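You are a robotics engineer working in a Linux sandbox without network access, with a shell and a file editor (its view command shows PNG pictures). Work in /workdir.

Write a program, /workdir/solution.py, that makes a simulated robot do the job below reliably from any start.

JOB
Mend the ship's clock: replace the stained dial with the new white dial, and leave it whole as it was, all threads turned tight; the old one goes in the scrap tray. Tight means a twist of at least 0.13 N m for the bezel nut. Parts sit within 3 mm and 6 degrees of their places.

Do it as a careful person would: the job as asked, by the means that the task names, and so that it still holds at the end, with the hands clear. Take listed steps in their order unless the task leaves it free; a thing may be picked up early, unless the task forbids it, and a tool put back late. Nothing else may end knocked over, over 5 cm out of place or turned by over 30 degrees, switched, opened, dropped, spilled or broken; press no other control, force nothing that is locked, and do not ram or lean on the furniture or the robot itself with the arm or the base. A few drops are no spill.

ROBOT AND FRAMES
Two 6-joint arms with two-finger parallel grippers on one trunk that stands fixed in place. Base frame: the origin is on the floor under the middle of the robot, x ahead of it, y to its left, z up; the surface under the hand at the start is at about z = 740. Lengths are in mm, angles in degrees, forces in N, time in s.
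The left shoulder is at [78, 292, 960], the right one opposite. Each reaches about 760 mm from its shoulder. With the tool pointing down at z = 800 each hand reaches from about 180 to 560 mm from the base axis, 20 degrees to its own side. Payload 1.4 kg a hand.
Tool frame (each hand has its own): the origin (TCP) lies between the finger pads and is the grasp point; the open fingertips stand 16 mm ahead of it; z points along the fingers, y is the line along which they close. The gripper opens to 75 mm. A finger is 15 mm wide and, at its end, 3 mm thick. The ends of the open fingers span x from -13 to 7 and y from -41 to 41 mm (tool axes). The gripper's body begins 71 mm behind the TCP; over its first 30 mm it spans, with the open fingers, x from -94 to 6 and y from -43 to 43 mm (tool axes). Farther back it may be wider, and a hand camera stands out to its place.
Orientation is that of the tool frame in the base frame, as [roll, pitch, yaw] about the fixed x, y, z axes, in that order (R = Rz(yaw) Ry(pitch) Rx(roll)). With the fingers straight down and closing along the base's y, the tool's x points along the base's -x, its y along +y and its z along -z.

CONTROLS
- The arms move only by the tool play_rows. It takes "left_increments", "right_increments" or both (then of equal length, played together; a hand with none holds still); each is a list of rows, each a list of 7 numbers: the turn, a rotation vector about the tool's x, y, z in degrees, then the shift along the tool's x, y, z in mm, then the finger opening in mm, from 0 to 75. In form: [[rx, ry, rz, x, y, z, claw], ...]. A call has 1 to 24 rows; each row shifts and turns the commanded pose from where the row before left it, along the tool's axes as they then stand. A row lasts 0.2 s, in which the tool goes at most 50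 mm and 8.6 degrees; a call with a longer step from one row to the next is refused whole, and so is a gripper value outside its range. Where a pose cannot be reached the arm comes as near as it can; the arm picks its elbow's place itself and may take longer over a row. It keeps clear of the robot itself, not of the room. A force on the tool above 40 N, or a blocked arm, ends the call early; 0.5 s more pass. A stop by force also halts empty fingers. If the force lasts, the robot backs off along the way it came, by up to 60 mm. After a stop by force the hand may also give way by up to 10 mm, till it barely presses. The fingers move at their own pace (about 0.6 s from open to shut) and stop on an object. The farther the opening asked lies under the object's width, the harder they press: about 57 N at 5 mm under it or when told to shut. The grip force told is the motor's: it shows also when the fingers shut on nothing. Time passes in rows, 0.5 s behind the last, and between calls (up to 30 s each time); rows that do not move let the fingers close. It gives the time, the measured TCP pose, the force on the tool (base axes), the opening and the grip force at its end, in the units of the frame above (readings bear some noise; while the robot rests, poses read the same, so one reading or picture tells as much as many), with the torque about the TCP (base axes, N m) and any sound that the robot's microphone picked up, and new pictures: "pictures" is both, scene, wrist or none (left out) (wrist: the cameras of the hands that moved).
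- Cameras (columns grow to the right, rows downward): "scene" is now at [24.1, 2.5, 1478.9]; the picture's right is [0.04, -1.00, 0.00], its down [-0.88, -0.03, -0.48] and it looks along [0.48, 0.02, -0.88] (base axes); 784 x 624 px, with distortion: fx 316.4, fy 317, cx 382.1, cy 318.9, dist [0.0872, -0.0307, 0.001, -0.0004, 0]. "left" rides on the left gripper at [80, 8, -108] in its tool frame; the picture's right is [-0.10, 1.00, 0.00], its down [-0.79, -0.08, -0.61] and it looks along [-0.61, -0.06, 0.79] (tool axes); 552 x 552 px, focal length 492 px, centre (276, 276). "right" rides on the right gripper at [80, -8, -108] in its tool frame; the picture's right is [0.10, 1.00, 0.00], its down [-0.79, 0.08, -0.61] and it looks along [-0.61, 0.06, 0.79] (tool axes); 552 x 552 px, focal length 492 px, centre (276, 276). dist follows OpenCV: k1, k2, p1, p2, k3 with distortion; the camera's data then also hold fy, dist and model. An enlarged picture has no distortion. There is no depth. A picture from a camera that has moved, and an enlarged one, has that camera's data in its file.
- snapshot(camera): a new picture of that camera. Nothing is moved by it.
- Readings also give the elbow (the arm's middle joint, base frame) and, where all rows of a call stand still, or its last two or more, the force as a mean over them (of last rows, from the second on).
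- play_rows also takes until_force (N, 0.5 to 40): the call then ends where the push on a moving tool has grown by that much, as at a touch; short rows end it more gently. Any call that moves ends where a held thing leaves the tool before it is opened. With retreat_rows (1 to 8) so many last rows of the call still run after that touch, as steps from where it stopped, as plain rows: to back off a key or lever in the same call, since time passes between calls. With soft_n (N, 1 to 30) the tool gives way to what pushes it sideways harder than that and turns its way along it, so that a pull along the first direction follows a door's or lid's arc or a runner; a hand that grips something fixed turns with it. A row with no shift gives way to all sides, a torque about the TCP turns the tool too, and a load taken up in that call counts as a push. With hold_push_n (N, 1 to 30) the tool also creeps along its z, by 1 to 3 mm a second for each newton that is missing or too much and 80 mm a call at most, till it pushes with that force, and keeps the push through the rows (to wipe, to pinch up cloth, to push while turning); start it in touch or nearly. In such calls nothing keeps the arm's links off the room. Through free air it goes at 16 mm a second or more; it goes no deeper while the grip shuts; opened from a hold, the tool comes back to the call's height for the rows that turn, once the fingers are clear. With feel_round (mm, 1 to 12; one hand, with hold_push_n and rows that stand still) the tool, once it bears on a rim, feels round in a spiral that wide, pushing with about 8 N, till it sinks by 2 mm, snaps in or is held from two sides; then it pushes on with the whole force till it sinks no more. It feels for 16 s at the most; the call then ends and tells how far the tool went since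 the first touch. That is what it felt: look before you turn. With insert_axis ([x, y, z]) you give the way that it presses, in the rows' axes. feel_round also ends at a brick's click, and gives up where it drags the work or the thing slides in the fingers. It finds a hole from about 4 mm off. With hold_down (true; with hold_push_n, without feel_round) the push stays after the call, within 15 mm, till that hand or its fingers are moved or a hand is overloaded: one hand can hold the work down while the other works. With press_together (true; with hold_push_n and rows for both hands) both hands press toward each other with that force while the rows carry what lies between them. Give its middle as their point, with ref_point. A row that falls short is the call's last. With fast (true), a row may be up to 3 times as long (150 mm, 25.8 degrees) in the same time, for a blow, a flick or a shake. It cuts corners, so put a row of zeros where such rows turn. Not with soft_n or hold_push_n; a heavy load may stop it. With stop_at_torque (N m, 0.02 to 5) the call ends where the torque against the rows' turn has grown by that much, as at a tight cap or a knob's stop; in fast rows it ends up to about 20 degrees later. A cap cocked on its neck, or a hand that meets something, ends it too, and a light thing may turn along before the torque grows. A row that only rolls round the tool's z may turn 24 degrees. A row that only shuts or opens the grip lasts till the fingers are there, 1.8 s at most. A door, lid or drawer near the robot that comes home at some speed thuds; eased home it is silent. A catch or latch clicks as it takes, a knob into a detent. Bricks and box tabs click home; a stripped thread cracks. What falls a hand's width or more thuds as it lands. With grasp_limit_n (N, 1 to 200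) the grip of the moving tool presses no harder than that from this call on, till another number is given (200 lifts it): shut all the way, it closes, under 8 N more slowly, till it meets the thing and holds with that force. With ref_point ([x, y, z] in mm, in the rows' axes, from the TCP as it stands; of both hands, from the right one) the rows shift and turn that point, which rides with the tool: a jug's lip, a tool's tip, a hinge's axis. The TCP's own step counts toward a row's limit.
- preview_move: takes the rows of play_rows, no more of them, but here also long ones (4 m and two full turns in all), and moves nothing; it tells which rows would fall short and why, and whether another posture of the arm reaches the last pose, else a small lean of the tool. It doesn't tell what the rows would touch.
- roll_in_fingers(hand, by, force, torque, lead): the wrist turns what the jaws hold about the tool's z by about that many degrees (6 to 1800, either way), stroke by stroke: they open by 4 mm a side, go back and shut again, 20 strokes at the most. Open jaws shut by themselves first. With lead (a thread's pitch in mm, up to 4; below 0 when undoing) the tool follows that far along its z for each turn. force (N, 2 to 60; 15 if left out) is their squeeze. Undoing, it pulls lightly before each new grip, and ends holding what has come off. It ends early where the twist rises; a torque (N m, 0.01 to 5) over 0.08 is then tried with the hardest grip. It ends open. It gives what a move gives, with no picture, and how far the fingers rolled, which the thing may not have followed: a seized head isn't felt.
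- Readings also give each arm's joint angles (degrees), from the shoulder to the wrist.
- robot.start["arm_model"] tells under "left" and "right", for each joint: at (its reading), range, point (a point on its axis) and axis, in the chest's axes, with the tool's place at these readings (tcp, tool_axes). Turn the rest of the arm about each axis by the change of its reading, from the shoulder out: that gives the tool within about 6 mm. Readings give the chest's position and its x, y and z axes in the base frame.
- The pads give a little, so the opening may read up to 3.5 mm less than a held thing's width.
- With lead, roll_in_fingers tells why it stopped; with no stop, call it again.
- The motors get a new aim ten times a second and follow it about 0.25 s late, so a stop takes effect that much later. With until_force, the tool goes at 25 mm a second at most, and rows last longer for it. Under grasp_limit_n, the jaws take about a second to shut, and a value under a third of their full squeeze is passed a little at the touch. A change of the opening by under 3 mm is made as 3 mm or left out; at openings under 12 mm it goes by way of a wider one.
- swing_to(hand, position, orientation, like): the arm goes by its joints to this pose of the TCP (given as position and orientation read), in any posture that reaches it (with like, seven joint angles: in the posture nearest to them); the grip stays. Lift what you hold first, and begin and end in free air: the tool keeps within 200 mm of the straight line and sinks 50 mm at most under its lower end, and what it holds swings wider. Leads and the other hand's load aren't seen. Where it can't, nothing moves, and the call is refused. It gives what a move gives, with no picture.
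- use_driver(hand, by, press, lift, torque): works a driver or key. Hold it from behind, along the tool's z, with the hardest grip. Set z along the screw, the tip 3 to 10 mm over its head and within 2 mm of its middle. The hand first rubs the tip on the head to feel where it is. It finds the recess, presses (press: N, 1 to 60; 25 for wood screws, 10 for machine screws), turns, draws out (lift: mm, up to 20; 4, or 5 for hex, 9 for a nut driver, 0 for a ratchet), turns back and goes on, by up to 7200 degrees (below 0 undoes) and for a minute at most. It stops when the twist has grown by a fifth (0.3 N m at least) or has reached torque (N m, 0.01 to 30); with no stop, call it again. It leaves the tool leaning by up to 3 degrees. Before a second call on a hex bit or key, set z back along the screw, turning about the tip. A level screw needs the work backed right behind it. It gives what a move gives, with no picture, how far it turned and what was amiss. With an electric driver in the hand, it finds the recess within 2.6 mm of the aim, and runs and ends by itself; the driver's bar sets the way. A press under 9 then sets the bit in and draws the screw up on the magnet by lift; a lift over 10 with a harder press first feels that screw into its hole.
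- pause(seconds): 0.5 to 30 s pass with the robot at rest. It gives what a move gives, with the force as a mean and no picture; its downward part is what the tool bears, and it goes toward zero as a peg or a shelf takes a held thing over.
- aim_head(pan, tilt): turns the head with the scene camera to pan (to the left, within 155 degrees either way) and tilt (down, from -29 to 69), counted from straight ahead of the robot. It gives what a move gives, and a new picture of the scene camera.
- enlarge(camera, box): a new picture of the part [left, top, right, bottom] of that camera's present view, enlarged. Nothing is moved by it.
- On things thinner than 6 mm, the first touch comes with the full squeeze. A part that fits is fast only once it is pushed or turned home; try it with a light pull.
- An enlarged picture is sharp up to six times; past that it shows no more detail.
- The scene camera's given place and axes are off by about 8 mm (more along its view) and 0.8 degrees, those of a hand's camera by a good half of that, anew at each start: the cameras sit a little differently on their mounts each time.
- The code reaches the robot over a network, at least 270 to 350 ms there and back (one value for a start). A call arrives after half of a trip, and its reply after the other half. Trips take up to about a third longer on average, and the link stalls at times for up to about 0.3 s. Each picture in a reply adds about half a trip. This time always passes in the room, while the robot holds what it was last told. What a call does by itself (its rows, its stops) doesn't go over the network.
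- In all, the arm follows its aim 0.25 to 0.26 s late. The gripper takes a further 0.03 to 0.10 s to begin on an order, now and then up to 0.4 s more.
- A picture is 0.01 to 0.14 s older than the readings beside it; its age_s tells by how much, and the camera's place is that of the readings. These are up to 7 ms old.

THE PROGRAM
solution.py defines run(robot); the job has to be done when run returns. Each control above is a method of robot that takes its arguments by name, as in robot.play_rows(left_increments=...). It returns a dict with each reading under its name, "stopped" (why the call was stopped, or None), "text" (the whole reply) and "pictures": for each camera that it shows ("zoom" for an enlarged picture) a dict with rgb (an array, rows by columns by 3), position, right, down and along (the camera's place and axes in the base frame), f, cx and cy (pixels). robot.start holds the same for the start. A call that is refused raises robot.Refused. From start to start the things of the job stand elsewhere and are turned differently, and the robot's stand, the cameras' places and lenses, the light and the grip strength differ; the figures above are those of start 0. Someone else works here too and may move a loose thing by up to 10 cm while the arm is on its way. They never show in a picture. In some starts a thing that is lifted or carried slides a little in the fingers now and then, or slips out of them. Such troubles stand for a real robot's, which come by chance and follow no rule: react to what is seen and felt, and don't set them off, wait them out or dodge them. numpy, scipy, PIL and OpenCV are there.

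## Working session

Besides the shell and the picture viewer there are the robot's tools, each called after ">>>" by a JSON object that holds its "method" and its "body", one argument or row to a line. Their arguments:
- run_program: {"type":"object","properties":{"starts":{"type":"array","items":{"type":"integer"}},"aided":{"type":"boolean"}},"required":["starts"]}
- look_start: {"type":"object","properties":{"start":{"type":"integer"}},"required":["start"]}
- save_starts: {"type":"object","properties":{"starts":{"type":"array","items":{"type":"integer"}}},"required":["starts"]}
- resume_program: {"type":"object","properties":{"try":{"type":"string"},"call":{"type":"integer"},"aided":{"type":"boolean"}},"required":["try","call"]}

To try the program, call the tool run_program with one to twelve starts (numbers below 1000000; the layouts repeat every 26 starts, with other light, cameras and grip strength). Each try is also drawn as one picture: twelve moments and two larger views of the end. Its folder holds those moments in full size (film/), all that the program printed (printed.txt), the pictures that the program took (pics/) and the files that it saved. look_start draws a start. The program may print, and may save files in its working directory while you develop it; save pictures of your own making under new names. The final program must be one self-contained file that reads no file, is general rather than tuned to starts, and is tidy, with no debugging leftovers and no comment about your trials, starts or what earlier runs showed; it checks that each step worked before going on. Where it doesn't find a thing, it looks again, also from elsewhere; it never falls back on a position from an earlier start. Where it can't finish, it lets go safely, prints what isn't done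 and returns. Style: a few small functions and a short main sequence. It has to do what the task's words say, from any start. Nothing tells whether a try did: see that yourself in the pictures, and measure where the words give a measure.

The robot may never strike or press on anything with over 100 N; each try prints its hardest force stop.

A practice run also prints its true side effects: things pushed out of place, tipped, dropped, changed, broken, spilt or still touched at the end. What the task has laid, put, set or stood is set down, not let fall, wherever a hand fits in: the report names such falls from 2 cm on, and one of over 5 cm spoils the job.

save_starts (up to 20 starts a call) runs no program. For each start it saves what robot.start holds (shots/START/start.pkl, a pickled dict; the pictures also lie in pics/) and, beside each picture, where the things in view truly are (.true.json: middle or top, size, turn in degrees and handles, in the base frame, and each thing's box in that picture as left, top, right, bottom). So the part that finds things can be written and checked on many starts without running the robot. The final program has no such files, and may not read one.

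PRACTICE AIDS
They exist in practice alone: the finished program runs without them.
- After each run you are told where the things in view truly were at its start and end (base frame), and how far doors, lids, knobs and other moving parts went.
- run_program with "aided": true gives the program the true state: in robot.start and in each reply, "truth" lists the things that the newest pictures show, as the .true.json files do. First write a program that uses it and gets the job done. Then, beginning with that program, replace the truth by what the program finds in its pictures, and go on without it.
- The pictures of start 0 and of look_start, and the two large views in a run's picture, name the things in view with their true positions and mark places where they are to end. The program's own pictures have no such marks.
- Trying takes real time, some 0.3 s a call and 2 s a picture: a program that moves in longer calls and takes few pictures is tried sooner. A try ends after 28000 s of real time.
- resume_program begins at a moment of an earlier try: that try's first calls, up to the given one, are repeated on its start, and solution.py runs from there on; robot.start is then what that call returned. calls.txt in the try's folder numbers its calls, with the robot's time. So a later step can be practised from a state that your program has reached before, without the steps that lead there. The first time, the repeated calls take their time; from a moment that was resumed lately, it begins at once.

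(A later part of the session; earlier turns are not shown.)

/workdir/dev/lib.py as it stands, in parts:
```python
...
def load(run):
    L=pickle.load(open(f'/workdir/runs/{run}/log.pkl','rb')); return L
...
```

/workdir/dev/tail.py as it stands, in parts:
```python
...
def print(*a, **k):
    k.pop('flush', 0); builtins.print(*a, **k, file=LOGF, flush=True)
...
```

```bash
cd /workdir; awk '/STEP 9/{p=1} p' runs/027_start24/log.txt | cut -c1-170 | head -44; grep -n "DONE.*minute" runs/027_start24/log.txt | cut -c1-250; grep -v "fit@" runs/027_start16/log.txt | head -16 | cut -c1-220
```

```text
[280 699s 2205r] STEP 9 install minute hand
      fit@282 q=0.48 n=204 [ 0.04  2.91 -3.11 -5.01  0.23  0.18]
install: the minute hand is not in its place
      fit@285 q=0.49 n=204 [ 0.18  9.93 -3.27 -1.56  0.11  0.07]
      fit@285 q=0.39 n=208 [-1.79 10.39 -3.16 -0.51  2.55  0.03]
      fit@285 q=0.40 n=198 [ 5.65  4.81 -4.58 -0.11  0.2  -0.14]
      fit@285 q=0.43 n=212 [-1.35  9.5  -3.13 -0.71  2.07 -1.1 ]
      fit@285 q=0.45 n=210 [-0.56 13.17 -2.32  0.09  1.33 -0.3 ]
      fit@285 q=0.42 n=210 [ 11.69   9.61 -11.9   -0.33   0.43   0.21]
[285 710s 2228r] visit minute hand -> False
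      fit@289 q=0.38 n=203 [ -0.    21.92 -21.98  -0.95   0.07   0.1 ]
      fit@289 q=0.27 n=207 [  0.74  21.98 -22.2   -0.65  -0.59   1.48]
      fit@289 q=0.30 n=191 [  2.65  14.69 -19.75  -0.87   1.15   4.58]
      fit@289 q=0.27 n=213 [  0.37  21.92 -22.03  -0.9    0.6    1.39]
      fit@289 q=0.37 n=194 [  9.1   22.99 -24.62   0.16  -1.33   0.48]
      fit@289 q=0.32 n=208 [ 15.9   24.33 -32.83   0.24  -0.96   0.59]
      fit@289 q=0.31 n=200 [ -0.49   7.12 -16.38  -1.48   0.7    3.86]
      fit@289 q=0.24 n=209 [ 10.04   6.97 -20.12   0.72   0.49  -0.35]
      fit@289 q=0.23 n=194 [  6.48  -0.26 -17.95  -0.5    0.2    0.6 ]
      fit@289 q=0.26 n=212 [ 10.17   5.44 -20.07   0.59   0.07  -0.08]
      fit@289 q=0.36 n=191 [ 11.04  10.96 -19.96  -0.06  -1.94   0.52]
      fit@289 q=0.28 n=208 [ 18.46  12.3  -28.09  -0.24  -0.62   0.3 ]
[289 719s 2248r] visit minute hand -> False
      fit@291 q=0.36 n=206 [-9.68 15.73 34.24  0.02  0.03  0.04]
      fit@291 q=0.32 n=208 [-0.12 16.59 29.59  0.81  2.8  -0.56]
      fit@291 q=0.26 n=198 [ 0.88 10.25 31.37  0.03  0.22 -1.2 ]
      fit@291 q=0.57 n=212 [-3.27 15.78 34.04 -0.26  1.51 -0.29]
      fit@291 q=0.58 n=210 [-1.41 20.21 34.95 -0.43  3.78 -1.07]
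      fit@291 q=0.52 n=209 [ 5.65 15.73 28.1  -0.15  1.84 -0.14]
[291 725s 2261r] visit minute hand -> False
      fit@293 q=0.00 n=206 [0. 0. 0. 0. 0. 0.]
      fit@293 q=0.00 n=209 [0. 0. 0. 0. 0. 0.]
      fit@293 q=0.00 n=200 [0. 0. 0. 0. 0. 0.]
      fit@293 q=0.00 n=213 [0. 0. 0. 0. 0. 0.]
      fit@293 q=0.00 n=181 [0. 0. 0. 0. 0. 0.]
      fit@293 q=0.00 n=210 [0. 0. 0. 0. 0. 0.]
[293 730s 2272r] visit minute hand -> False
      fit@295 q=0.31 n=179 [-180.17  -42.2   -15.44   -0.14   -0.01   -0.01]
      fit@295 q=0.32 n=182 [-180.32  -44.41  -14.51   -0.28   -0.21   -0.42]
      fit@295 q=0.30 n=176 [-179.39  -43.37  -14.64   -0.78    0.05   -0.53]
      fit@295 q=0.32 n=181 [-179.71  -42.    -15.22   -0.76   -0.1    -0.51]
      fit@295 q=0.26 n=197 [176.67 -47.51 -13.76  -0.16   0.21  -0.1 ]
      fit@295 q=0.36 n=151 [-176.    -48.15  -12.32   -0.15   -0.07    0.03]
[295 735s 2283r] visit minute hand -> False
128:[144 400s 1350r] DONE [('clock case', [351, 113, 783], -103, 0), ('minute hand', [538, 200, 744], -51, 0)] [511.39 210.83 737.21   0.18   0.29 -20.49]
[13 30s 72r] begun [491.14  71.82 740.    -0.    -0.   -93.77] [array([ 0.91, -0.37,  0.46, -1.24,  1.79,  0.61]), array([-0.02,  1.02, -1.56,  0.83,  0.51,  0.27])]
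[13 30s 72r] [('clock case', [494, 72, 783], -94, 0), ('white dial', [504, 300, 745], -66, 0)]
[13 30s 72r] STEP 0 unscrew bezel nut
unscrew: a nut is out of reach
[19 47s 114r] gauge bezel nut -> [-0.1  -0.42  0.35  0.07 -0.03 -0.  ] tip [455.19  54.24 141.87] head -27.9 z [ 4.38 -2.56] aim-read [ 0.34 -1.17 -2.56] F [-5.54, 3.19, -1.31] T [-0.03, 0.01, -0.01] w 75.0 0.0
[19 47s 114r] SEEK bezel nut [522.43   8.24 816.35] yaw -94 tilt 0 home [('bezel nut', [520, 8, 822], -94, 0), ('bezel nut', [528, 131, 822], -94, 0), ('bezel nut', [418, 77, 822], -94, 0)]
unscrew: a nut is out of reach
[25 62s 156r] gauge bezel nut -> [-0.17 -0.41  0.41  0.05  0.13 -0.  ] tip [455.45  50.7  142.53] head -27.9 z [ 4.47 -2.57] aim-read [-0.13  0.86 -2.75] F [-6.27, 3.87, -1.51] T [-0.07, -0.02, -0.03] w 75.0 0.0
[25 62s 156r] SEEK bezel nut [522.38   8.22 816.41] yaw -94 tilt 0 home [('bezel nut', [520, 8, 822], -94, 0), ('bezel nut', [528, 131, 822], -94, 0), ('bezel nut', [418, 77, 822], -94, 0)]
unscrew: a nut is out of reach
[31 77s 200r] gauge bezel nut -> [-0.17 -0.45  0.41  0.12 -0.05 -0.  ] tip [454.6   51.64 141.51] head -27.9 z [ 4.36 -2.46] aim-read [ 0.4  -0.13 -2.16] F [-3.4, 2.12, -1.13] T [0.0, -0.03, -0.03] w 75.0 0.1
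[31 77s 200r] SEEK bezel nut [522.45   8.18 816.41] yaw -94 tilt 0 home [('bezel nut', [520, 8, 822], -94, 0), ('bezel nut', [528, 131, 822], -94, 0), ('bezel nut', [418, 77, 822], -94, 0)]
unscrew: a nut is out of reach
[37 92s 243r] gauge bezel nut -> [-0.16 -0.38  0.36  0.16  0.09 -0.  ] tip [453.19  51.79 140.45] head -27.9 z [ 4.34 -2.45] aim-read [ 1.64 -0.03 -0.9 ] F [-5.25, 3.19, -1.37] T [0.0, -0.02, -0.02] w 75.0 0.0
[37 92s 243r] SEEK bezel nut [522.31   8.2  816.36] yaw -94 tilt 0 home [('bezel nut', [520, 8, 822], -94, 0), ('bezel nut', [528, 131, 822], -94, 0), ('bezel nut', [418, 77, 822], -94, 0)]
[43 113s 289r] approach bezel nut tip [522.61   8.79  82.44] head -88.5 z [ -0.5  -24.21] aim-read [-0.19  0.49 -1.44] F [0.1, -0.7, 0.4] T [0.01, 0.01, 0.01] w 30.2 0.0
```

```bash
cd /workdir; python ov.py 027_start24 3 420 144 282 285 r144 r282 291
```

```text
(no output)
```

View /workdir/tmp/a.png

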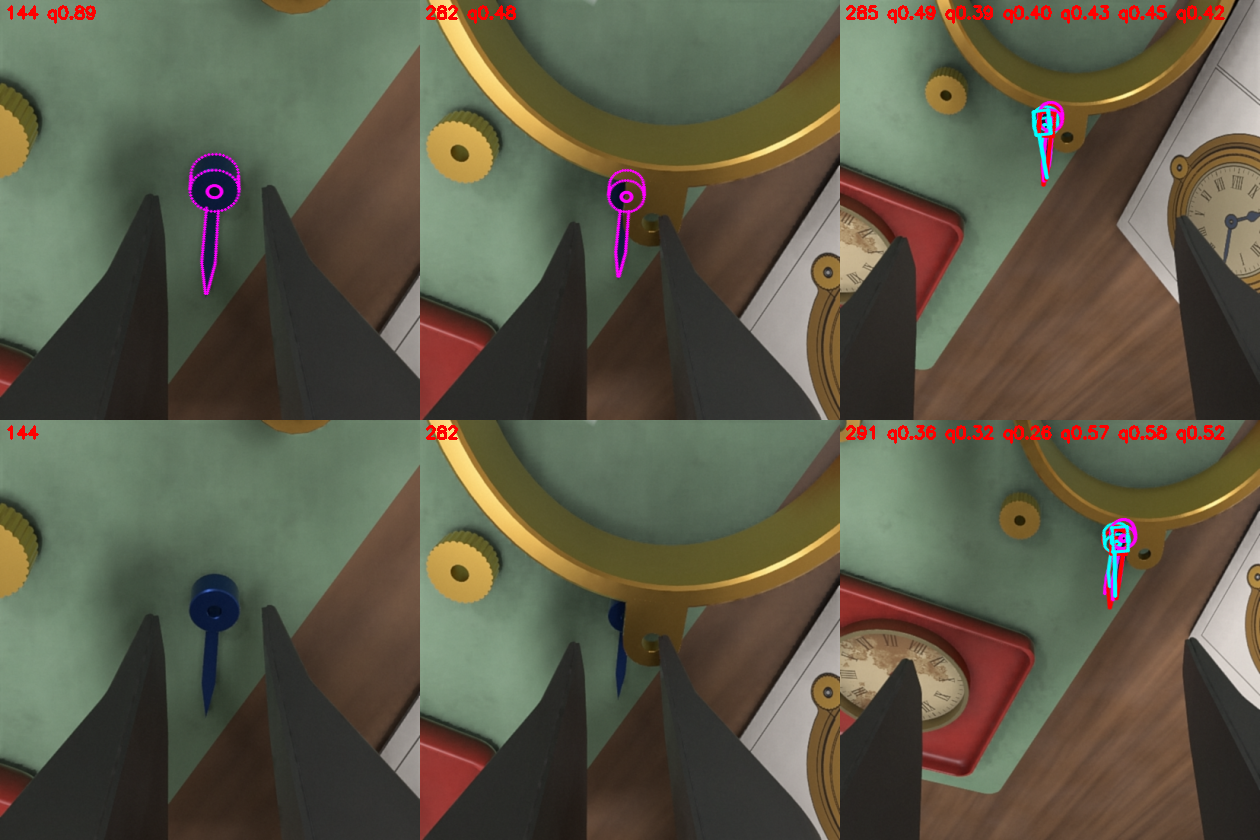

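```bash
cd /workdir; cat > dev/moved.py <<'E'
import pickle,glob,sys,re,numpy as np
for f in sorted(glob.glob('runs/%s_start*/log.pkl'%sys.argv[1])):
    st,log,F=pickle.load(open(f,'rb'))[:3]; txt=open(f[:-3]+'txt').read()
    steps=[(int(a),b) for a,b in re.findall(r'\[(\d+) \S+ \S+\] STEP \d+ (.*)',txt)]
    last={}
    for n,(name,a,r) in enumerate([(0,0,st)]+[x[:3] for x in log]):
        T=[x for x in r.get('truth') or [] if 'centre' in x]
        if not r.get('pictures'): continue
        for x in T:
            k=x['name']; p=np.array(x['centre'])
            if k=='bezel nut':
                if p[2]<750 and not any(np.linalg.norm(p-q)<8 for q in last.get(k,[])):
                    cur=[s for s in steps if s[0]<=n][-1:]
                    if cur and 'unscrew' not in cur[0][1]: print(f[5:-8],n,k,'new place',p,cur,[q.tolist() for q in last[k]])
                    last.setdefault(k,[]).append(p)
                continue
            if k in last:
                n0,p0,y0=last[k]
                mine=[s for s,e in zip(steps,steps[1:]+[(1e9,'')]) if s[0]<=n and e[0]>=n0 and k.split()[-1] in s[1] and k.split()[0].replace('glazed','bezel') in s[1]]
                if np.linalg.norm(p-p0)>14 and abs(p[2]-p0[2])<2 and (p[2]<760 or k=='clock case') and (not mine or n-n0<1e9):
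                    held=any(l[0]=='play_rows' and any(0<l[2][s+'_width']<20 and l[2][s+'_grip_force']>20 for s in('left','right')) for l in log[n0:n]) and mine
                    if not held: print(f[5:-8],'%d-%d'%(n0,n),k,p0,'->',p,'d=%.0f'%np.linalg.norm(p-p0),'turn %.0f'%(x['yaw']-y0),[s for s in steps if s[0]<=n][-1:])
            last[k]=(n,p,x['yaw'])
E
python dev/moved.py '02[0-7]' | cut -c1-220
```

```text
020_start0 101 bezel nut new place [323. -32. 746.] [(101, 'take_off bezel')] [[285.0, -4.0, 746.0], [317.0, 183.0, 746.0]]
020_start11 114 bezel nut new place [412. 150. 746.] [(114, 'take_off bezel')] [[289.0, -67.0, 746.0], [234.0, -42.0, 746.0]]
020_start16 113 bezel nut new place [340.  84. 746.] [(113, 'take_off bezel')] [[373.0, 44.0, 746.0], [373.0, -6.0, 746.0]]
020_start3 104 bezel nut new place [386. -76. 746.] [(104, 'take_off bezel')] [[323.0, 141.0, 746.0], [317.0, -55.0, 746.0]]
020_start3 178-180 white dial [395. 244. 745.] -> [411. 341. 745.] d=98 turn 0 [(175, 'install white dial')]
020_start6 125 bezel nut new place [391.  47. 746.] [(125, 'take_off bezel')] [[254.0, -18.0, 746.0], [308.0, -17.0, 746.0]]
020_start8 101 bezel nut new place [450. 230. 746.] [(101, 'take_off bezel')] [[253.0, 67.0, 746.0], [477.0, 195.0, 746.0]]
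021_start1 112 bezel nut new place [481. 191. 746.] [(112, 'take_off bezel')] [[388.0, -6.0, 746.0], [355.0, 72.0, 746.0]]
021_start17 123 bezel nut new place [340.  45. 746.] [(123, 'take_off bezel')] [[361.0, 92.0, 746.0], [386.0, 17.0, 746.0]]
021_start4 102 bezel nut new place [356. 114. 746.] [(102, 'take_off bezel')] [[418.0, -106.0, 746.0], [294.0, 108.0, 746.0]]
021_start6 139 bezel nut new place [288. -18. 746.] [(139, 'take_off bezel')] [[229.0, -14.0, 746.0], [310.0, -66.0, 746.0]]
021_start8 102 bezel nut new place [443. 236. 746.] [(102, 'take_off bezel')] [[252.0, 69.0, 746.0], [473.0, 199.0, 746.0]]
024_start0 101 bezel nut new place [267.  10. 746.] [(101, 'take_off bezel')] [[336.0, -41.0, 746.0], [350.0, 199.0, 746.0]]
024_start11 101 bezel nut new place [237. -47. 746.] [(101, 'take_off bezel')] [[282.0, -66.0, 746.0], [408.0, 152.0, 746.0]]
024_start11 236-238 glazed bezel [282. 234. 756.] -> [316. 324. 756.] d=96 turn -5 [(101, 'take_off bezel')]
024_start20 134 bezel nut new place [309.  59. 746.] [(134, 'take_off bezel')] [[459.0, 196.0, 746.0], [355.0, 164.0, 746.0]]
025_start10 101 bezel nut new place [265.  -3. 746.] [(101, 'take_off bezel')] [[324.0, -45.0, 746.0], [482.0, 193.0, 746.0]]
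025_start12 106 bezel nut new place [312.  62. 746.] [(106, 'take_off bezel')] [[338.0, -1.0, 746.0], [328.0, 134.0, 746.0]]
025_start12 452 bezel nut new place [315. 135. 746.] [(449, 'screw_on bezel nut')] [[338.0, -1.0, 746.0], [328.0, 134.0, 746.0], [312.0, 62.0, 746.0]]
025_start13 102 bezel nut new place [337. 103. 746.] [(102, 'take_off bezel')] [[293.0, 81.0, 746.0], [466.0, 168.0, 746.0]]
025_start13 194-210 clock case [429.  41. 783.] -> [414.  44. 783.] d=15 turn -3 [(118, 'take_off minute hand')]
025_start13 218-234 clock case [414.  44. 783.] -> [391.  56. 783.] d=26 turn 6 [(118, 'take_off minute hand')]
025_start13 234 bezel nut new place [324. 114. 746.] [(118, 'take_off minute hand')] [[293.0, 81.0, 746.0], [466.0, 168.0, 746.0], [337.0, 103.0, 746.0]]
025_start14 130 bezel nut new place [229. -73. 746.] [(130, 'take_off bezel')] [[278.0, -80.0, 746.0], [402.0, 73.0, 746.0]]
025_start15 127 bezel nut new place [454. -87. 746.] [(127, 'take_off bezel')] [[395.0, -83.0, 746.0], [323.0, 128.0, 746.0]]
025_start15 216-229 clock case [313.   3. 783.] -> [307. -15. 783.] d=19 turn 2 [(143, 'take_off minute hand')]
025_start15 237-249 clock case [307. -15. 783.] -> [292. -23. 783.] d=17 turn 1 [(143, 'take_off minute hand')]
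025_start18 101 bezel nut new place [337. 187. 746.] [(101, 'take_off bezel')] [[309.0, 87.0, 746.0], [465.0, 243.0, 746.0]]
025_start19 125 bezel nut new place [337. 111. 746.] [(125, 'take_off bezel')] [[304.0, 129.0, 746.0], [305.0, -55.0, 746.0]]
025_start2 102 bezel nut new place [276.  15. 746.] [(102, 'take_off bezel')] [[320.0, -28.0, 746.0], [362.0, 197.0, 746.0]]
025_start2 239-241 hour hand [244.  99. 744.] -> [193. 159. 744.] d=79 turn 4 [(239, 'install hour hand')]
025_start22 102 bezel nut new place [248.  27. 746.] [(102, 'take_off bezel')] [[302.0, -59.0, 746.0], [423.0, 186.0, 746.0]]
025_start22 202-218 clock case [357.  38. 783.] -> [341.  30. 783.] d=18 turn 4 [(118, 'take_off minute hand')]
025_start24 100 bezel nut new place [318.  -4. 746.] [(100, 'take_off bezel')] [[383.0, -10.0, 746.0], [493.0, 161.0, 746.0]]
025_start5 102 bezel nut new place [238. -42. 746.] [(102, 'take_off bezel')] [[317.0, -140.0, 746.0], [419.0, 83.0, 746.0]]
025_start9 103 bezel nut new place [295.   0. 746.] [(103, 'take_off bezel')] [[321.0, -44.0, 746.0], [287.0, 95.0, 746.0]]
025_start9 217-230 clock case [400.  63. 783.] -> [391.  74. 783.] d=14 turn -2 [(120, 'take_off minute hand')]
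027_start1 116 bezel nut new place [364.  73. 746.] [(116, 'take_off bezel')] [[393.0, -11.0, 746.0], [480.0, 194.0, 746.0]]
027_start1 641-645 clock case [485.  65. 783.] -> [569.  51. 783.] d=85 turn 88 [(606, 'screw_on bezel nut')]
027_start13 102 bezel nut new place [331.  86. 746.] [(102, 'take_off bezel')] [[444.0, -68.0, 746.0], [465.0, 168.0, 746.0]]
027_start14 115 bezel nut new place [341. -45. 746.] [(115, 'take_off bezel')] [[295.0, -71.0, 746.0], [407.0, 73.0, 746.0]]
027_start15 112 bezel nut new place [429. -87. 746.] [(112, 'take_off bezel')] [[377.0, -96.0, 746.0], [323.0, 127.0, 746.0]]
027_start16 137 bezel nut new place [318.  88. 746.] [(137, 'take_off bezel')] [[381.0, 14.0, 746.0], [348.0, 52.0, 746.0]]
027_start16 541-543 white dial [504. 300. 745.] -> [570. 295. 746.] d=66 turn -1 [(538, 'install white dial')]
027_start16 543-546 white dial [570. 295. 746.] -> [601. 294. 745.] d=31 turn 3 [(538, 'install white dial')]
027_start17 111 bezel nut new place [363. 100. 746.] [(111, 'take_off bezel')] [[384.0, 14.0, 746.0], [494.0, 215.0, 746.0]]
027_start19 165 bezel nut new place [320. 103. 746.] [(165, 'take_off bezel')] [[321.0, -86.0, 746.0], [475.0, 113.0, 746.0]]
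027_start2 102 bezel nut new place [287.   4. 746.] [(102, 'take_off bezel')] [[321.0, -30.0, 746.0], [345.0, 188.0, 746.0]]
027_start21 104 bezel nut new place [328.  16. 746.] [(104, 'take_off bezel')] [[431.0, -106.0, 746.0], [342.0, 75.0, 746.0]]
027_start22 101 bezel nut new place [254.  -3. 746.] [(101, 'take_off bezel')] [[294.0, -51.0, 746.0], [423.0, 186.0, 746.0]]
027_start24 100 bezel nut new place [316.  -5. 746.] [(100, 'take_off bezel')] [[382.0, -7.0, 746.0], [493.0, 162.0, 746.0]]
027_start24 199-202 glazed bezel [397. 256. 756.] -> [447. 235. 756.] d=54 turn 0 [(196, 'install white dial')]
027_start6 130 bezel nut new place [395.  41. 746.] [(130, 'take_off bezel')] [[318.0, -9.0, 746.0], [404.0, 146.0, 746.0]]
```

```bash
cd /workdir; wc -l src/*.py; cat src/a_geom.py src/b_shapes.py
```

```text
   82 src/a_geom.py
  121 src/b_shapes.py
  134 src/c_vision.py
  263 src/d_arm.py
   68 src/e_table.py
  562 src/f_job.py
  118 src/g_nut.py
  119 src/h_main.py
 1467 total
"""Mend the ship's clock: take it apart, change the dial and build it up again.

The arms' readings are off by millimetres and degrees, so every part is found by fitting its
outline to a hand camera's picture, and each such fit also corrects the joint angles of that arm.
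Poses are 4 x 4 matrices in the base frame; lengths are in mm, angles in degrees.
"""
from functools import lru_cache
from itertools import islice, product

import cv2
import numpy as np
from numpy.linalg import inv, norm
from scipy.ndimage import maximum_filter1d
from scipy.optimize import lsq_linear
from scipy.spatial.transform import Rotation

TABLE = 740.0
TIP = 16.0  # the fingertips stand this far ahead of the TCP


class Trouble(Exception):
    """A step has not worked."""


# ---------------------------------------------------------------- poses

def frame(shift=(0, 0, 0), turn=(0, 0, 0)):
    T = np.eye(4)
    T[:3, :3] = cv2.Rodrigues(np.radians(np.array(turn, float)))[0]
    T[:3, 3] = shift
    return T


def unframe(T):
    return np.r_[T[:3, 3], Rotation.from_matrix(T[:3, :3]).as_rotvec(degrees=True)]


def flat(x, y, z, yaw=0):
    return frame((x, y, z), (0, 0, yaw))


def attitude(T):
    return frame(-T[:3, 3]) @ T


def up(height):
    return frame((0, 0, height))


def apply(T, points):
    return np.asarray(points) @ T[:3, :3].T + T[:3, 3]


def bearing(vector):
    return np.degrees(np.arctan2(vector[1], vector[0]))


def yaw_of(T):
    return bearing(T[:3, 0])


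def tilt_of(T):
    return np.degrees(np.arccos(np.clip(T[2, 2], -1, 1)))


def wrap(angle):
    return (angle + 180) % 360 - 180


def polar(radius, angle):
    return radius * np.array([np.cos(np.radians(angle)), np.sin(np.radians(angle))])


def tips_at(point, heading, lean=0):
    """The tool pose with the fingertips at point, the camera facing heading and the fingers leaning that way."""
    return flat(*point, heading) @ frame(turn=(0, 180 - lean, 0)) @ up(-TIP)


def heading_of(tool):
    return bearing(tool[:3, 1]) - 90


# ---------------------------------------------------------------- the parts' shapes

def ring(x, y, radius, z, start=0, sweep=360):
    """Edge points (place and direction) on a level circle."""
    count = int(max(40, 2.5 * radius) * sweep / 360 + 1)
    cos, sin = polar(1, start + sweep * (np.arange(count) + 0.5) / count)
    return np.c_[x + radius * cos, y + radius * sin, np.full(count, z), -sin, cos, 0 * cos]


def path(*corners, gap=2.0):
    """Edge points on straight lines from corner to corner."""
    pieces = []
    for a, b in zip(np.array(corners, float), np.array(corners[1:], float)):
        count = int(norm(b - a) / gap + 1)
        pieces.append(np.c_[a + np.outer((np.arange(count) + 0.5) / count, b - a), np.tile((b - a) / norm(b - a), (count, 1))])
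    return np.vstack(pieces)


class Shape:
    """Edges, upright cylinders (x, y, radius, low, high) whose sides show, and tubes (with a bore) that hide edges."""

    def __init__(self, edges, sides=(), tubes=()):
        self.edges, self.sides, self.tubes = np.vstack(edges), list(sides), list(tubes)
        self.middle = self.edges[:, :3].mean(0)

    def __add__(self, other):
        return Shape([self.edges, other.edges], self.sides + other.sides, self.tubes + other.tubes)

    def placed(self, T):
        def shifted(x, y, radius, low, high, *bore):
            x, y, z = apply(T, (x, y, 0))
            return (x, y, radius, low + z, high + z, *bore)
        edges = np.c_[apply(T, self.edges[:, :3]), self.edges[:, 3:] @ T[:3, :3].T]
        return Shape([edges], [shifted(*s) for s in self.sides], [shifted(*t) for t in self.tubes])

    def behind(self, other):
        return Shape([self.edges], self.sides, self.tubes + other.tubes)

    def lowest(self, T):
        return apply(T, self.edges[:, :3])[:, 2].min()

    def grounded(self, T):
        """T's attitude, with the shape's lowest point at height 0."""
        return up(-self.lowest(attitude(T))) @ attitude(T)

    def holds(self, points, margin):
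        """Which points lie in the tubes, widened by margin."""
        inside = np.zeros(points.shape[:-1], bool)
        for x, y, radius, low, high, bore in self.tubes:
            off = (points[..., 0] - x) ** 2 + (points[..., 1] - y) ** 2
            inside |= ((off < (radius + margin) ** 2) & (off >= (bore and max(0, bore - margin)) ** 2)
                       & (points[..., 2] > low - 0.01) & (points[..., 2] < high - 0.3))
        return inside

    def seen(self, T):
        """The edge points that a camera sees, if T is the shape's pose in its frame."""
        eye, edges = inv(T)[:3, 3], [self.edges]
        for x, y, radius, low, high in self.sides:
            away = eye[:2] - (x, y)
            for sign in (-1, 1):
                foot = polar(radius, bearing(away) + sign * np.degrees(np.arccos(min(1, radius / norm(away))))) + (x, y)
                edges.append(path((*foot, low), (*foot, high), gap=np.clip((high - low) / 8, 0.7, 3)))
        edges = np.vstack(edges)
        rays = eye - edges[:, :3]
        rays = edges[:, None, :3] + (rays / norm(rays, axis=1)[:, None])[:, None] * np.r_[0:16:0.8, 16:110:2.5][:, None]
        return edges[~self.holds(rays, -0.3).any(1)]


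def fingers(opening):
    """The outline of both fingers in the tool frame."""
    one = np.vstack([path((6.85, 2.26, 16.1), (6.7, 7.4, -11.55), (6.5, 16.55, -32.85)),
                     path((4.7, 0.13, 15.7), (-4.4, 0.18, 15.7), (-16.7, 0.14, 1.95), (-26.4, 0.72, -9)),
                     path((5.96, 0.08, 15.5), (6.4, 2.3, 16.07), gap=0.6)]) + [0, opening / 2, 0, 0, 0, 0]
    return Shape([one, one * [1, -1, 1, 1, -1, 1]])


FINGER_HULLS = (np.array([(6.4, 0, 16), (6.9, 2.3, 16.1), (-4.4, 0, 16), (6.7, 7.4, -11.5), (8, 0, -11.5), (-27, 0, -9)]),
                np.array([(6.7, 7.4, -11.5), (8, 0, -11.5), (-27, 0, -9), (6.5, 34, -70), (10, 0, -70), (-72, 0, -70)]))
PALM = np.array([(6, -70, -58), (6, 70, -58), (6, -70, -110), (6, 70, -110)])


@lru_cache
def hand_points(opening):
    """Points all over the fingers and what they sweep, the body, the camera and its line of sight, in the tool frame."""
    points = [(x, side * y, TIP - h) for h in range(0, 110, 5) for x in np.arange(7, -8 - 0.9 * h, -6) for side in (-1, 1)
              for y in np.linspace(opening / 2 * (h < 10), opening / 2 + 2.5 + 0.3 * h, 5)]
    points += [(x, y, -80) for x in range(20, 111, 15) for y in (-30, 0, 30)]
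    return np.array(points + [(80 * k, 0, TIP - 124 * k) for k in np.arange(0.2, 1, 0.05)])


def clock_hand(height, bore, *blade):
    """A hand along x: its hub, and a blade with these corners (length, half width)."""
    outline = [path(*[(x, side * y, 1.2) for x, y in blade], gap=0.8) for side in (-1, 1)]
    return Shape([ring(0, 0, 6, height - 0.2), ring(0, 0, 6.05, 0.2), ring(0, 0, bore, height), ring(0, 0, bore, -0.1), *outline],
                 [(0, 0, 6.05, 1, height)], [(0, 0, 6, 0, height, 0)])


# The clock's frame: origin on the table under the arbor, y towards XII. A part's origin is under its middle.
POST_ANGLES = (30, 150, 270)
POSTS = [polar(71, a) for a in POST_ANGLES]
DOTS = [polar(36, a) for a in (20, 140, 260)] + [(6.5, 18.6), (-16, -6), (15, -18.5)]
CASE = Shape([ring(0, 0, 70.2, 3.8, a + 10, 100) for a in POST_ANGLES]
             + [ring(*p, 11.1, 3.8, a - 80, 160) for p, a in zip(POSTS, POST_ANGLES)]
             + [ring(0, 82.7, 10, 3.8, -30, 240), ring(0, 82.7, 5, 3.8), ring(0, 0, 59.7, 43.9), ring(0, 0, 46, 44.1)]
             + [ring(*p, 3, 44.1)[::2] for p in DOTS] + [ring(*p, 4, 69.8)[::2] for p in POSTS],
             [(0, 0, 60, 10, 43)] + [side for p in POSTS for side in ((*p, 4.05, 8, 68), (*p, 2.45, 72, 85))],
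             [(0, 0, 69.3, 0, 3.5, 0), (0, 0, 59.8, 0, 44, 0), (0, 0, 2.9, 44, 55, 0), (0, 82.7, 9.5, 0, 3.5, 5.5)]
             + [tube for p in POSTS for tube in ((*p, 4.1, 0, 70, 0), (*p, 2.4, 70, 86, 0))])
DIAL = Shape([ring(0, 0, 48, 11.3), ring(0, 0, 44.9, 10.8), ring(0, 0, 5.25, 1.5)], [],
             [(0, 0, 48, 0, 11, 45), (0, 0, 48, -1.6, 1.5, 5.3)])
HOUR = clock_hand(9, 3.1, (6, 1.3), (15, 1.2), (17.8, 4.1), (21, 4.1), (29, 0))
MINUTE = clock_hand(8, 1.75, (6, 1.5), (28, 1.9), (40, 0.2))
BEZEL = Shape([ring(0, 0, 59.9, 30.7), ring(0, 0, 53.4, 30.8), ring(0, 0, 60.05, 1.2)]
              + [ring(*p, 9, 31.7, a - 90, 180) for p, a in zip(POSTS, POST_ANGLES)], [(0, 0, 60, 2, 30)],
              [(0, 0, 59.8, 0, 30.7, 53.5)] + [(*(k * p), 8.5, 26, 31.5, 0) for p in POSTS for k in (0.88, 1)])
NUT = Shape([ring(0, 0, radius, z) for radius, z in ((9.9, 13), (9.9, 4), (6.9, 0.2), (2.75, 13), (2.75, -0.1))],
            [(0, 0, 9.9, 4, 13), (0, 0, 6.9, 0, 4)], [(0, 0, 9.85, 4, 13, 0), (0, 0, 6.9, 0, 4.3, 0)])
TRAY = Shape([path((-60, 74.5, 16), (60, 74.5, 16))], [], [(x, 72, 5, 0, 16, 0) for x in range(-72, 72, 9)])
TRAY = sum((TRAY.placed(flat(0, 0, 0, a)) for a in (90, 180, 270)), TRAY)
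```

```bash
cd /workdir; cat src/d_arm.py src/e_table.py
```

```text
# ---------------------------------------------------------------- an arm

JOINTS = [0, 1, 3, 4, 5, 6]
STRETCHED = 31  # with the elbow straighter than this, friction reads as a large force
PLAY = 0.15  # the first joint trails its motor by up to this angle
SAFE = TABLE + 140  # with the fingertips this high, they and their load clear everything
SHELF = (165, 868)  # the robot keeps its hands out of the space behind this x and under this z
BULK = np.array([(x, y, z) for y in (-46, 46) for x, z in [(7, 16), (7, -90), *np.linspace((-7, 0), (-94, -71), 15), (-7, 16)]]
                + [(90, 0, -75), (115, 0, -100)])

# Swings of the wrist's three joints, row by row. The spiral leaves them free of their friction;
# a rosette sweeps a held part to and fro over its place.
STILL = np.zeros((5, 3))
SPIRAL = [(*polar(size, 50 * k), 0.7 * size * np.sin(1.4 * k)) for k, size in enumerate([*np.linspace(1.1, 0.35, 14), 0, 0])]
ROSETTES = [[(*polar(size * np.sin(k * np.pi / 3), 17 * k), 0.8 * np.sin(1.4 * k)) for k in range(24)] + SPIRAL for size in (1.2, 1.7)]


class Arm:
    """One arm, moved in true poses: its readings are corrected by joint offsets that come from pictures."""

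    def __init__(self, robot, side):
        self.robot, self.side = robot, side
        model, chest = robot.start['arm_model'][side], frame(robot.start['chest position'])
        chest[:3, :3] = np.array(robot.start['chest axes']).T
        self.zero, self.limits = np.array(model['at'])[JOINTS], np.array(model['range'])[JOINTS]
        self.pivots = apply(chest, model['point'])[JOINTS]
        self.axes = np.array([chest[:3, :3] @ model['axis'][j] / norm(model['axis'][j]) for j in JOINTS])
        self.tool = chest @ frame(model['tcp'], Rotation.from_matrix(np.array(model['tool_axes']).T).as_rotvec(degrees=True))
        self.base = self.pivots[0, :2]
        self.offset, self.way, self.lag, self.q, self.claw = np.zeros(6), np.zeros(6), 0.0, self.zero, 75.0
        self.heard = ''
        self.note(robot.start)
        self.aim, self.rows = self.read, []
        self.lens = View(robot.start['pictures'][side])
        self.mount = inv(self.read) @ self.lens.camera

    def forward(self, q):
        return self.chain(q)[0]

    def chain(self, q, point=(0, 0, 0)):
        """The tool's pose, and how a degree of each joint shifts a point in its frame (mm) and turns it (quarter degrees)."""
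        T, axes, pivots = np.eye(4), [], []
        for axis, pivot, angle in zip(self.axes, self.pivots, q - self.zero):
            axes.append(T[:3, :3] @ axis)
            pivots.append(apply(T, pivot))
            step = frame(turn=axis * angle)
            step[:3, 3] = pivot - step[:3, :3] @ pivot
            T = T @ step
        T = T @ self.tool
        return T, np.vstack([np.radians(np.cross(axes, apply(T, point) - pivots)).T, 4 * np.array(axes).T])

    def outward(self, point):
        return bearing(point[:2] - self.base)

    def inverse(self, T, q=None):
        """The joint angles for a pose, and how far they miss it."""
        if q is None:
            q = np.array([self.outward(T[:, 3]) * self.axes[0, 2], 35, 85, 55, 90, 0])
            q[5] = wrap(heading_of(T) - heading_of(self.forward(q))) * np.sign(self.axes[5, 2])
        for _ in range(20):
            now, J = self.chain(q)
            miss = np.r_[T[:3, 3] - now[:3, 3], 4 * unframe(T @ inv(now))[3:]]
            if norm(miss) < 0.01:
                break
            step = np.linalg.solve(J.T @ J + 0.01 * np.eye(6), J.T @ miss)
            q = q + step * min(1, 15 / abs(step).max())
        return q, norm(miss)

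    def room(self, T):
        """What is left at this pose, in degrees to a joint's end or mm to the robot's body; below 0 it is out of reach."""
        reach = norm(T[:2, 3] - self.base)
        if reach > 640:
            return -99
        q, miss = self.inverse(T)
        q = q - self.offset
        joints = min((q - self.limits[:, 0]).min(), (self.limits[:, 1] - q).min(), (q[2] - STRETCHED) / 1.5)
        shelf = (apply(self.forward(q), BULK)[:, [0, 2]] - SHELF).max(1).min()
        return -miss if miss > 0.5 else min(joints, shelf, reach - 180)

    def note(self, reply):
        self.reply, self.width = reply, reply[self.side + '_width']
        self.heard += ''.join(line for line in reply['text'].splitlines() if line.startswith('heard'))
        turn = Rotation.from_euler('xyz', reply[self.side + '_orientation'], degrees=True)
        self.read = frame(reply[self.side + '_position'], turn.as_rotvec(degrees=True))
        q = self.inverse(self.read, np.array(reply[self.side + '_joint angles'])[JOINTS])[0]
        self.lag, self.q = np.clip(self.lag + self.q[0] - q[0], -PLAY, PLAY), q

    def pose(self, change=0):
        return self.forward(self.q + self.offset + [self.lag, 0, 0, 0, 0, 0] + change)

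    def aimed(self):
        return self.inverse(self.aim)[0]

    def queue(self, q1, shares, straight=True):
        """Add rows from the present aim to these joint angles, one for each share of the way."""
        q0, a, b = self.aimed(), self.aim[:3, 3], self.forward(q1)[:3, 3]
        for share in shares:
            T = self.forward(q0 + (q1 - q0) * share)
            if straight:
                T[:3, 3] = a + (b - a) * share
            step = unframe(inv(self.aim) @ T).tolist()
            self.rows.append([*step[3:], *step[:3], float(self.claw)])
            self.aim = T
        self.way = np.where(abs(q1 - q0) > 0.04, np.sign(q1 - q0), self.way)

    def toward(self, T, speed=40.0, turn=8.0, straight=True):
        """Add rows to a true pose, of at most speed mm and turn degrees each."""
        q0, q1 = self.aimed(), self.inverse(T)[0] - self.offset
        poses = [self.forward(q0 + (q1 - q0) * k / 4) for k in range(5)]
        steps = np.array([unframe(inv(a) @ b) for a, b in zip(poses, poses[1:])])
        count = int(4 * max(norm(steps[:, :3], axis=1).max() / speed, norm(steps[:, 3:], axis=1).max() / turn)) + 1
        self.queue(q1, np.arange(1, count + 1) / count, straight)

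    def along(self, poses):
        """Add a row for each true pose."""
        for T in poses:
            self.queue(self.inverse(T)[0] - self.offset, [1])

    def weave(self, swings, step=np.zeros(6)):
        """Add rows in which the joints go on by step while the wrist swings."""
        q = self.aimed()
        for share, swing in zip(np.sin(np.linspace(0, np.pi / 2, len(swings) + 1))[1:], swings):
            self.queue(q + share * step + (0, 0, 0, *swing), [1])
        self.way = np.where(abs(step) > 0.04, np.sign(step), self.way)

    def wait(self, count=1, claw=None):
        self.claw = self.claw if claw is None else claw
        self.rows += [[0, 0, 0, 0, 0, 0, float(self.claw)]] * count

    def play(self, **options):
        """Play the rows that have been added; tells whether they all ran."""
        rows, self.rows = self.rows, []
        for first in range(0, len(rows), 24):
            try:
                self.note(self.robot.play_rows(**{self.side + '_increments': rows[first:first + 24]}, **options))
            except self.robot.Refused as refusal:
                for row in reversed(rows[first:]):
                    self.aim = self.aim @ inv(frame(row[3:6], row[:3]))
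                raise Trouble(refusal) from None
            if self.reply['stopped'] or 'out of reach' in self.reply['text']:
                self.aim = self.read
                return False
        return True

    def go(self, **options):
        if not self.play(**options):
            raise Trouble(self.reply['stopped'] or 'a pose was out of reach')

    def move(self, T, speed=25.0):
        self.toward(T, speed)
        self.wait()
        self.go()

    def slide(self, height):
        """Move the aim straight up or down, slowly; tells whether it has got there."""
        self.queue(self.inverse(up(height) @ self.aim)[0], [0.3, 0.7, 1, 1])
        return self.play()

    def touch_down(self):
        """Sink till the fingertips stand on something; returns its height."""
        for _ in range(3):
            before = self.pose()[2, 3]
            self.slide(-6)
            if before - self.pose()[2, 3] < 3:
                break
        return apply(self.pose(), FINGER_HULLS[0])[:, 2].min()

    def aloft(self, T):
        """T raised to the safe height, and drawn in as far as the arm's reach asks."""
        T = up(max(0, SAFE - apply(T, (0, 0, TIP))[2])) @ T
        inward = flat(*polar(-8, self.outward(T[:, 3])), 0)
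        return next((far for far in (np.linalg.matrix_power(inward, k) @ T for k in range(16)) if self.room(far) > 2), T)

    def travel(self, T):
        """Up, across and down to T."""
        self.toward(self.aloft(self.forward(self.aimed() + self.offset)), 30)
        self.toward(self.aloft(T), straight=False)
        self.move(T, 30)

    def ease(self, T, point=(0, 0, TIP), swings=STILL):
        """A short, slow step that brings a point of the tool to its place at T.

        Friction would swallow the order of a big joint that turns back, so these only go on as they last went.
        A swinging wrist has no such friction, and takes over the first joint's small steps.
        """
        now, J = self.pose(), self.chain(self.q + self.offset, point)[1]
        miss = np.r_[apply(T, point) - apply(now, point), 4 * unframe(T @ inv(now))[3:]]
        weight = np.array([5, 5, 1, 0.4, 0.4, 0.6])
        way = self.way * [1, 1, 1, swings is STILL, 0, 0] * (norm(miss[:2]) < 5)
        J[:, 0] *= swings is STILL or norm(miss[:2]) > 3
        bounds = np.where(way > 0, 0, -np.inf), np.where(way < 0, 0, np.inf)
        step = lsq_linear(J * weight[:, None], miss * weight, bounds, 'bvls').x
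        self.weave(swings, step / max(1, abs(step).max() / 8))
        self.go()

    def line_up(self, T):
        """Ease to T till the fingertips are close to it sideways."""
        for _ in range(3):
            if norm(apply(T - self.pose(), (0, 0, TIP))[:2]) > 3.5:
                self.ease(T)

    def grip(self, claw, **options):
        self.wait(2, claw)
        self.go(**options)
        return self.width

    def part_from(self, opening):
        """Take the pressure off, open and rise."""
        self.toward(up(-2) @ self.pose(), 6)
        self.wait(2)
        self.grip(opening)
        self.move(up(20) @ self.pose(), 8)

    def look(self, point=None, size=0):
        """A new picture; with a point, an enlarged one of size mm around it."""
        if point is None:
            view = View(self.robot.snapshot(camera=self.side)['pictures'][self.side])
        else:
            point, full = apply(inv(self.pose() @ self.mount), point), len(self.lens.rgb)
            side = int(np.clip(max(size, 70) * self.lens.f / point[2], full / 5, full))
            left, top = np.clip(self.lens.pixels(point) - side / 2, 0, full - side).astype(int).tolist()
            view = View(self.robot.enlarge(camera=self.side, box=[left, top, left + side, top + side])['pictures']['zoom'])
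        margin = int(2 + 2 * view.f / self.lens.f)
        for sign in (-1, 1):
            for hull in FINGER_HULLS:
                view.cover(apply(inv(self.mount), (hull + [0, self.width / 2, 0]) * [1, sign, 1]), margin)
        view.cover(apply(inv(self.mount), PALM), margin)
        return view

    def find_mount(self):
        """Measure how the camera sits on the hand from the outline of the fingers."""
        view = View(self.robot.snapshot(camera=self.side)['pictures'][self.side])
        given = inv(view.camera) @ self.read
        quality, x = locate(view, fingers(self.width), lambda x: frame(x[:3], x[3:]) @ given, [6, 6, 8, 0.4, 0.4, 0.4], 12,
                            [(0, 0, z) for z in range(-16, 17, 4)], 2)
        self.mount = inv(frame(x[:3], x[3:]) @ given)
        return quality

    def sight(self, view, shape, place, loose=(0.3, 0.2), drift=0.3, span=6, variants=((),), tries=1):
        """Fit a thing that lies level near place (give or take loose: mm, degrees), and the joint offsets with it.

        Returns the fit's quality, the thing's pose and the offsets.
        """
        def moved(x):
            return place @ flat(x[1], x[2], 0, x[0])
        quality, x = locate(view, shape, lambda x: inv(self.pose(x[3:]) @ self.mount) @ moved(x),
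                            [loose[1], loose[0], loose[0]] + [drift] * 6, span, variants, tries)
        return quality, moved(x), self.offset + x[3:]

    def find(self, view, part, guess, loose, span, turns, heights=(0,), tilts=(0,)):
        """Fit a part near guess, give or take loose: mm sideways, mm in height, degrees of tilt and degrees of turn.

        Returns the fit's quality and the part's pose.
        """
        def moved(x):
            turn, lie = flat(0, 0, 0, x[0]), attitude(guess)
            return frame(guess[:3, 3] + x[1:4], (*x[4:], 0)) @ (turn @ lie if part.small else lie @ turn)
        eye = inv(self.pose() @ self.mount)
        quality, x = locate(view, part.shape, lambda x: eye @ moved(x), np.array(loose)[[3, 0, 0, 1, 2, 2]], span,
                            list(product(turns, [0], [0], heights, tilts, tilts)), 4)
        return quality, moved(x)


# ---------------------------------------------------------------- the table, as the scene camera sees it

CELL = 2.0
PLAN = np.stack(np.meshgrid(np.arange(150, 850, CELL), np.arange(-450, 600, CELL), TABLE, indexing='ij'), -1)[:, :, 0]
WOOD, WHITE, RED = (0.8, 0.38), (0.34, -0.1), (1.65, 0.42)  # tints, counted from the mat's


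def near(pose, radius):
    return norm(PLAN[..., :2] - pose[:2, 3], axis=2) < radius


def margin_of(mask):
    return CELL * cv2.distanceTransform(np.pad(mask, 1).astype(np.uint8), cv2.DIST_L2, 5)[1:-1, 1:-1]


def blobs(mask):
    """The convex hull, as a mask, of each patch of a mask; the largest first."""
    outlines = cv2.findContours(mask.astype(np.uint8), cv2.RETR_EXTERNAL, cv2.CHAIN_APPROX_SIMPLE)[0]
    for hull in sorted(map(cv2.convexHull, outlines), key=cv2.contourArea, reverse=True)[:30]:
        yield cv2.fillConvexPoly(np.zeros(mask.shape, np.uint8), hull, 1) > 0


class Survey:
    """A plan of the table's colours."""

    def __init__(self, robot, correction):
        self.view = View(robot.enlarge(camera='scene', box=[162, 160, 622, 500])['pictures']['zoom'])
        self.eye = inv(correction @ self.view.camera)
        uv = self.view.pixels(apply(self.eye, PLAN)).astype(np.float32)
        colour = cv2.remap(self.view.colour, uv, None, cv2.INTER_LINEAR, borderMode=cv2.BORDER_REPLICATE)
        tint = colour - np.median(colour[colour[..., 1] < np.percentile(colour[..., 1], 10) + 0.15], 0)
        self.mat, wood, self.red, grey = (norm(tint[..., 1:] - shade, axis=2) < width
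                                          for shade, width in (((0, 0), 0.19), (WOOD, 0.17), (RED, 0.6), (WHITE, 0.15)))
        self.white = grey & (tint[..., 0] > 0)
        self.things = cv2.morphologyEx((~self.mat & ~wood).astype(np.uint8), cv2.MORPH_OPEN, np.ones((4, 4))) > 0
        self.area = next(blobs(self.mat))
        self.brass = self.area & (tint[..., 2] > 0.2) & ~self.red & ~wood
        leaflets = [blob for blob in blobs(self.white & ~self.area) if blob.sum() * CELL ** 2 > 15000]
        self.leaflets = sum(leaflets, np.zeros_like(self.mat))
        self.slope = TABLE + 3 * (margin_of(self.leaflets) - margin_of(~self.leaflets) + 10)

    def disc(self, mask, radius, clear):
        """The place on the table where a mask best fills a disc, and leaves a band empty from clear on."""
        off = CELL * np.hypot(*np.ogrid[-70:71, -70:71])
        inner, band = off < radius, (off > clear) & (off < clear + 15)
        score = cv2.filter2D(mask.astype(np.float32), -1, inner / inner.sum() - band / band.sum(), borderType=cv2.BORDER_CONSTANT)
        if score.max() < 0.25:
            raise Trouble('a thing is not in sight')
        return flat(*PLAN[score > 0.97 * score.max()].mean(0))

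    def find(self, shape, guess, turns, span):
        """Fit a thing within span of guess; first roughly, then finely."""
        def moved(x):
            return guess @ flat(x[1], x[2], 0, x[0])
        for turns, span in ((turns, span), (range(-10, 11, 2), 15)):
            guess = moved(locate(self.view, shape, lambda x: self.eye @ moved(x), [200, 50, 50], span, [(t,) for t in turns], 3)[1])
        return guess

    def blueness(self, points):
        col, row = self.view.pixels(apply(self.eye, points)).round().astype(int).T
        return -self.view.colour[row, col, 2].mean()

    def hit_by(self, points):
        """Whether any point lies in a leaflet or well under the table."""
        cells = np.clip((points[:, :2] - PLAN[0, 0, :2]) / CELL, 0, np.array(self.mat.shape) - 1).astype(int)
        return (np.maximum(self.slope[tuple(cells.T)], TABLE - 15) > points[:, 2]).any()
```

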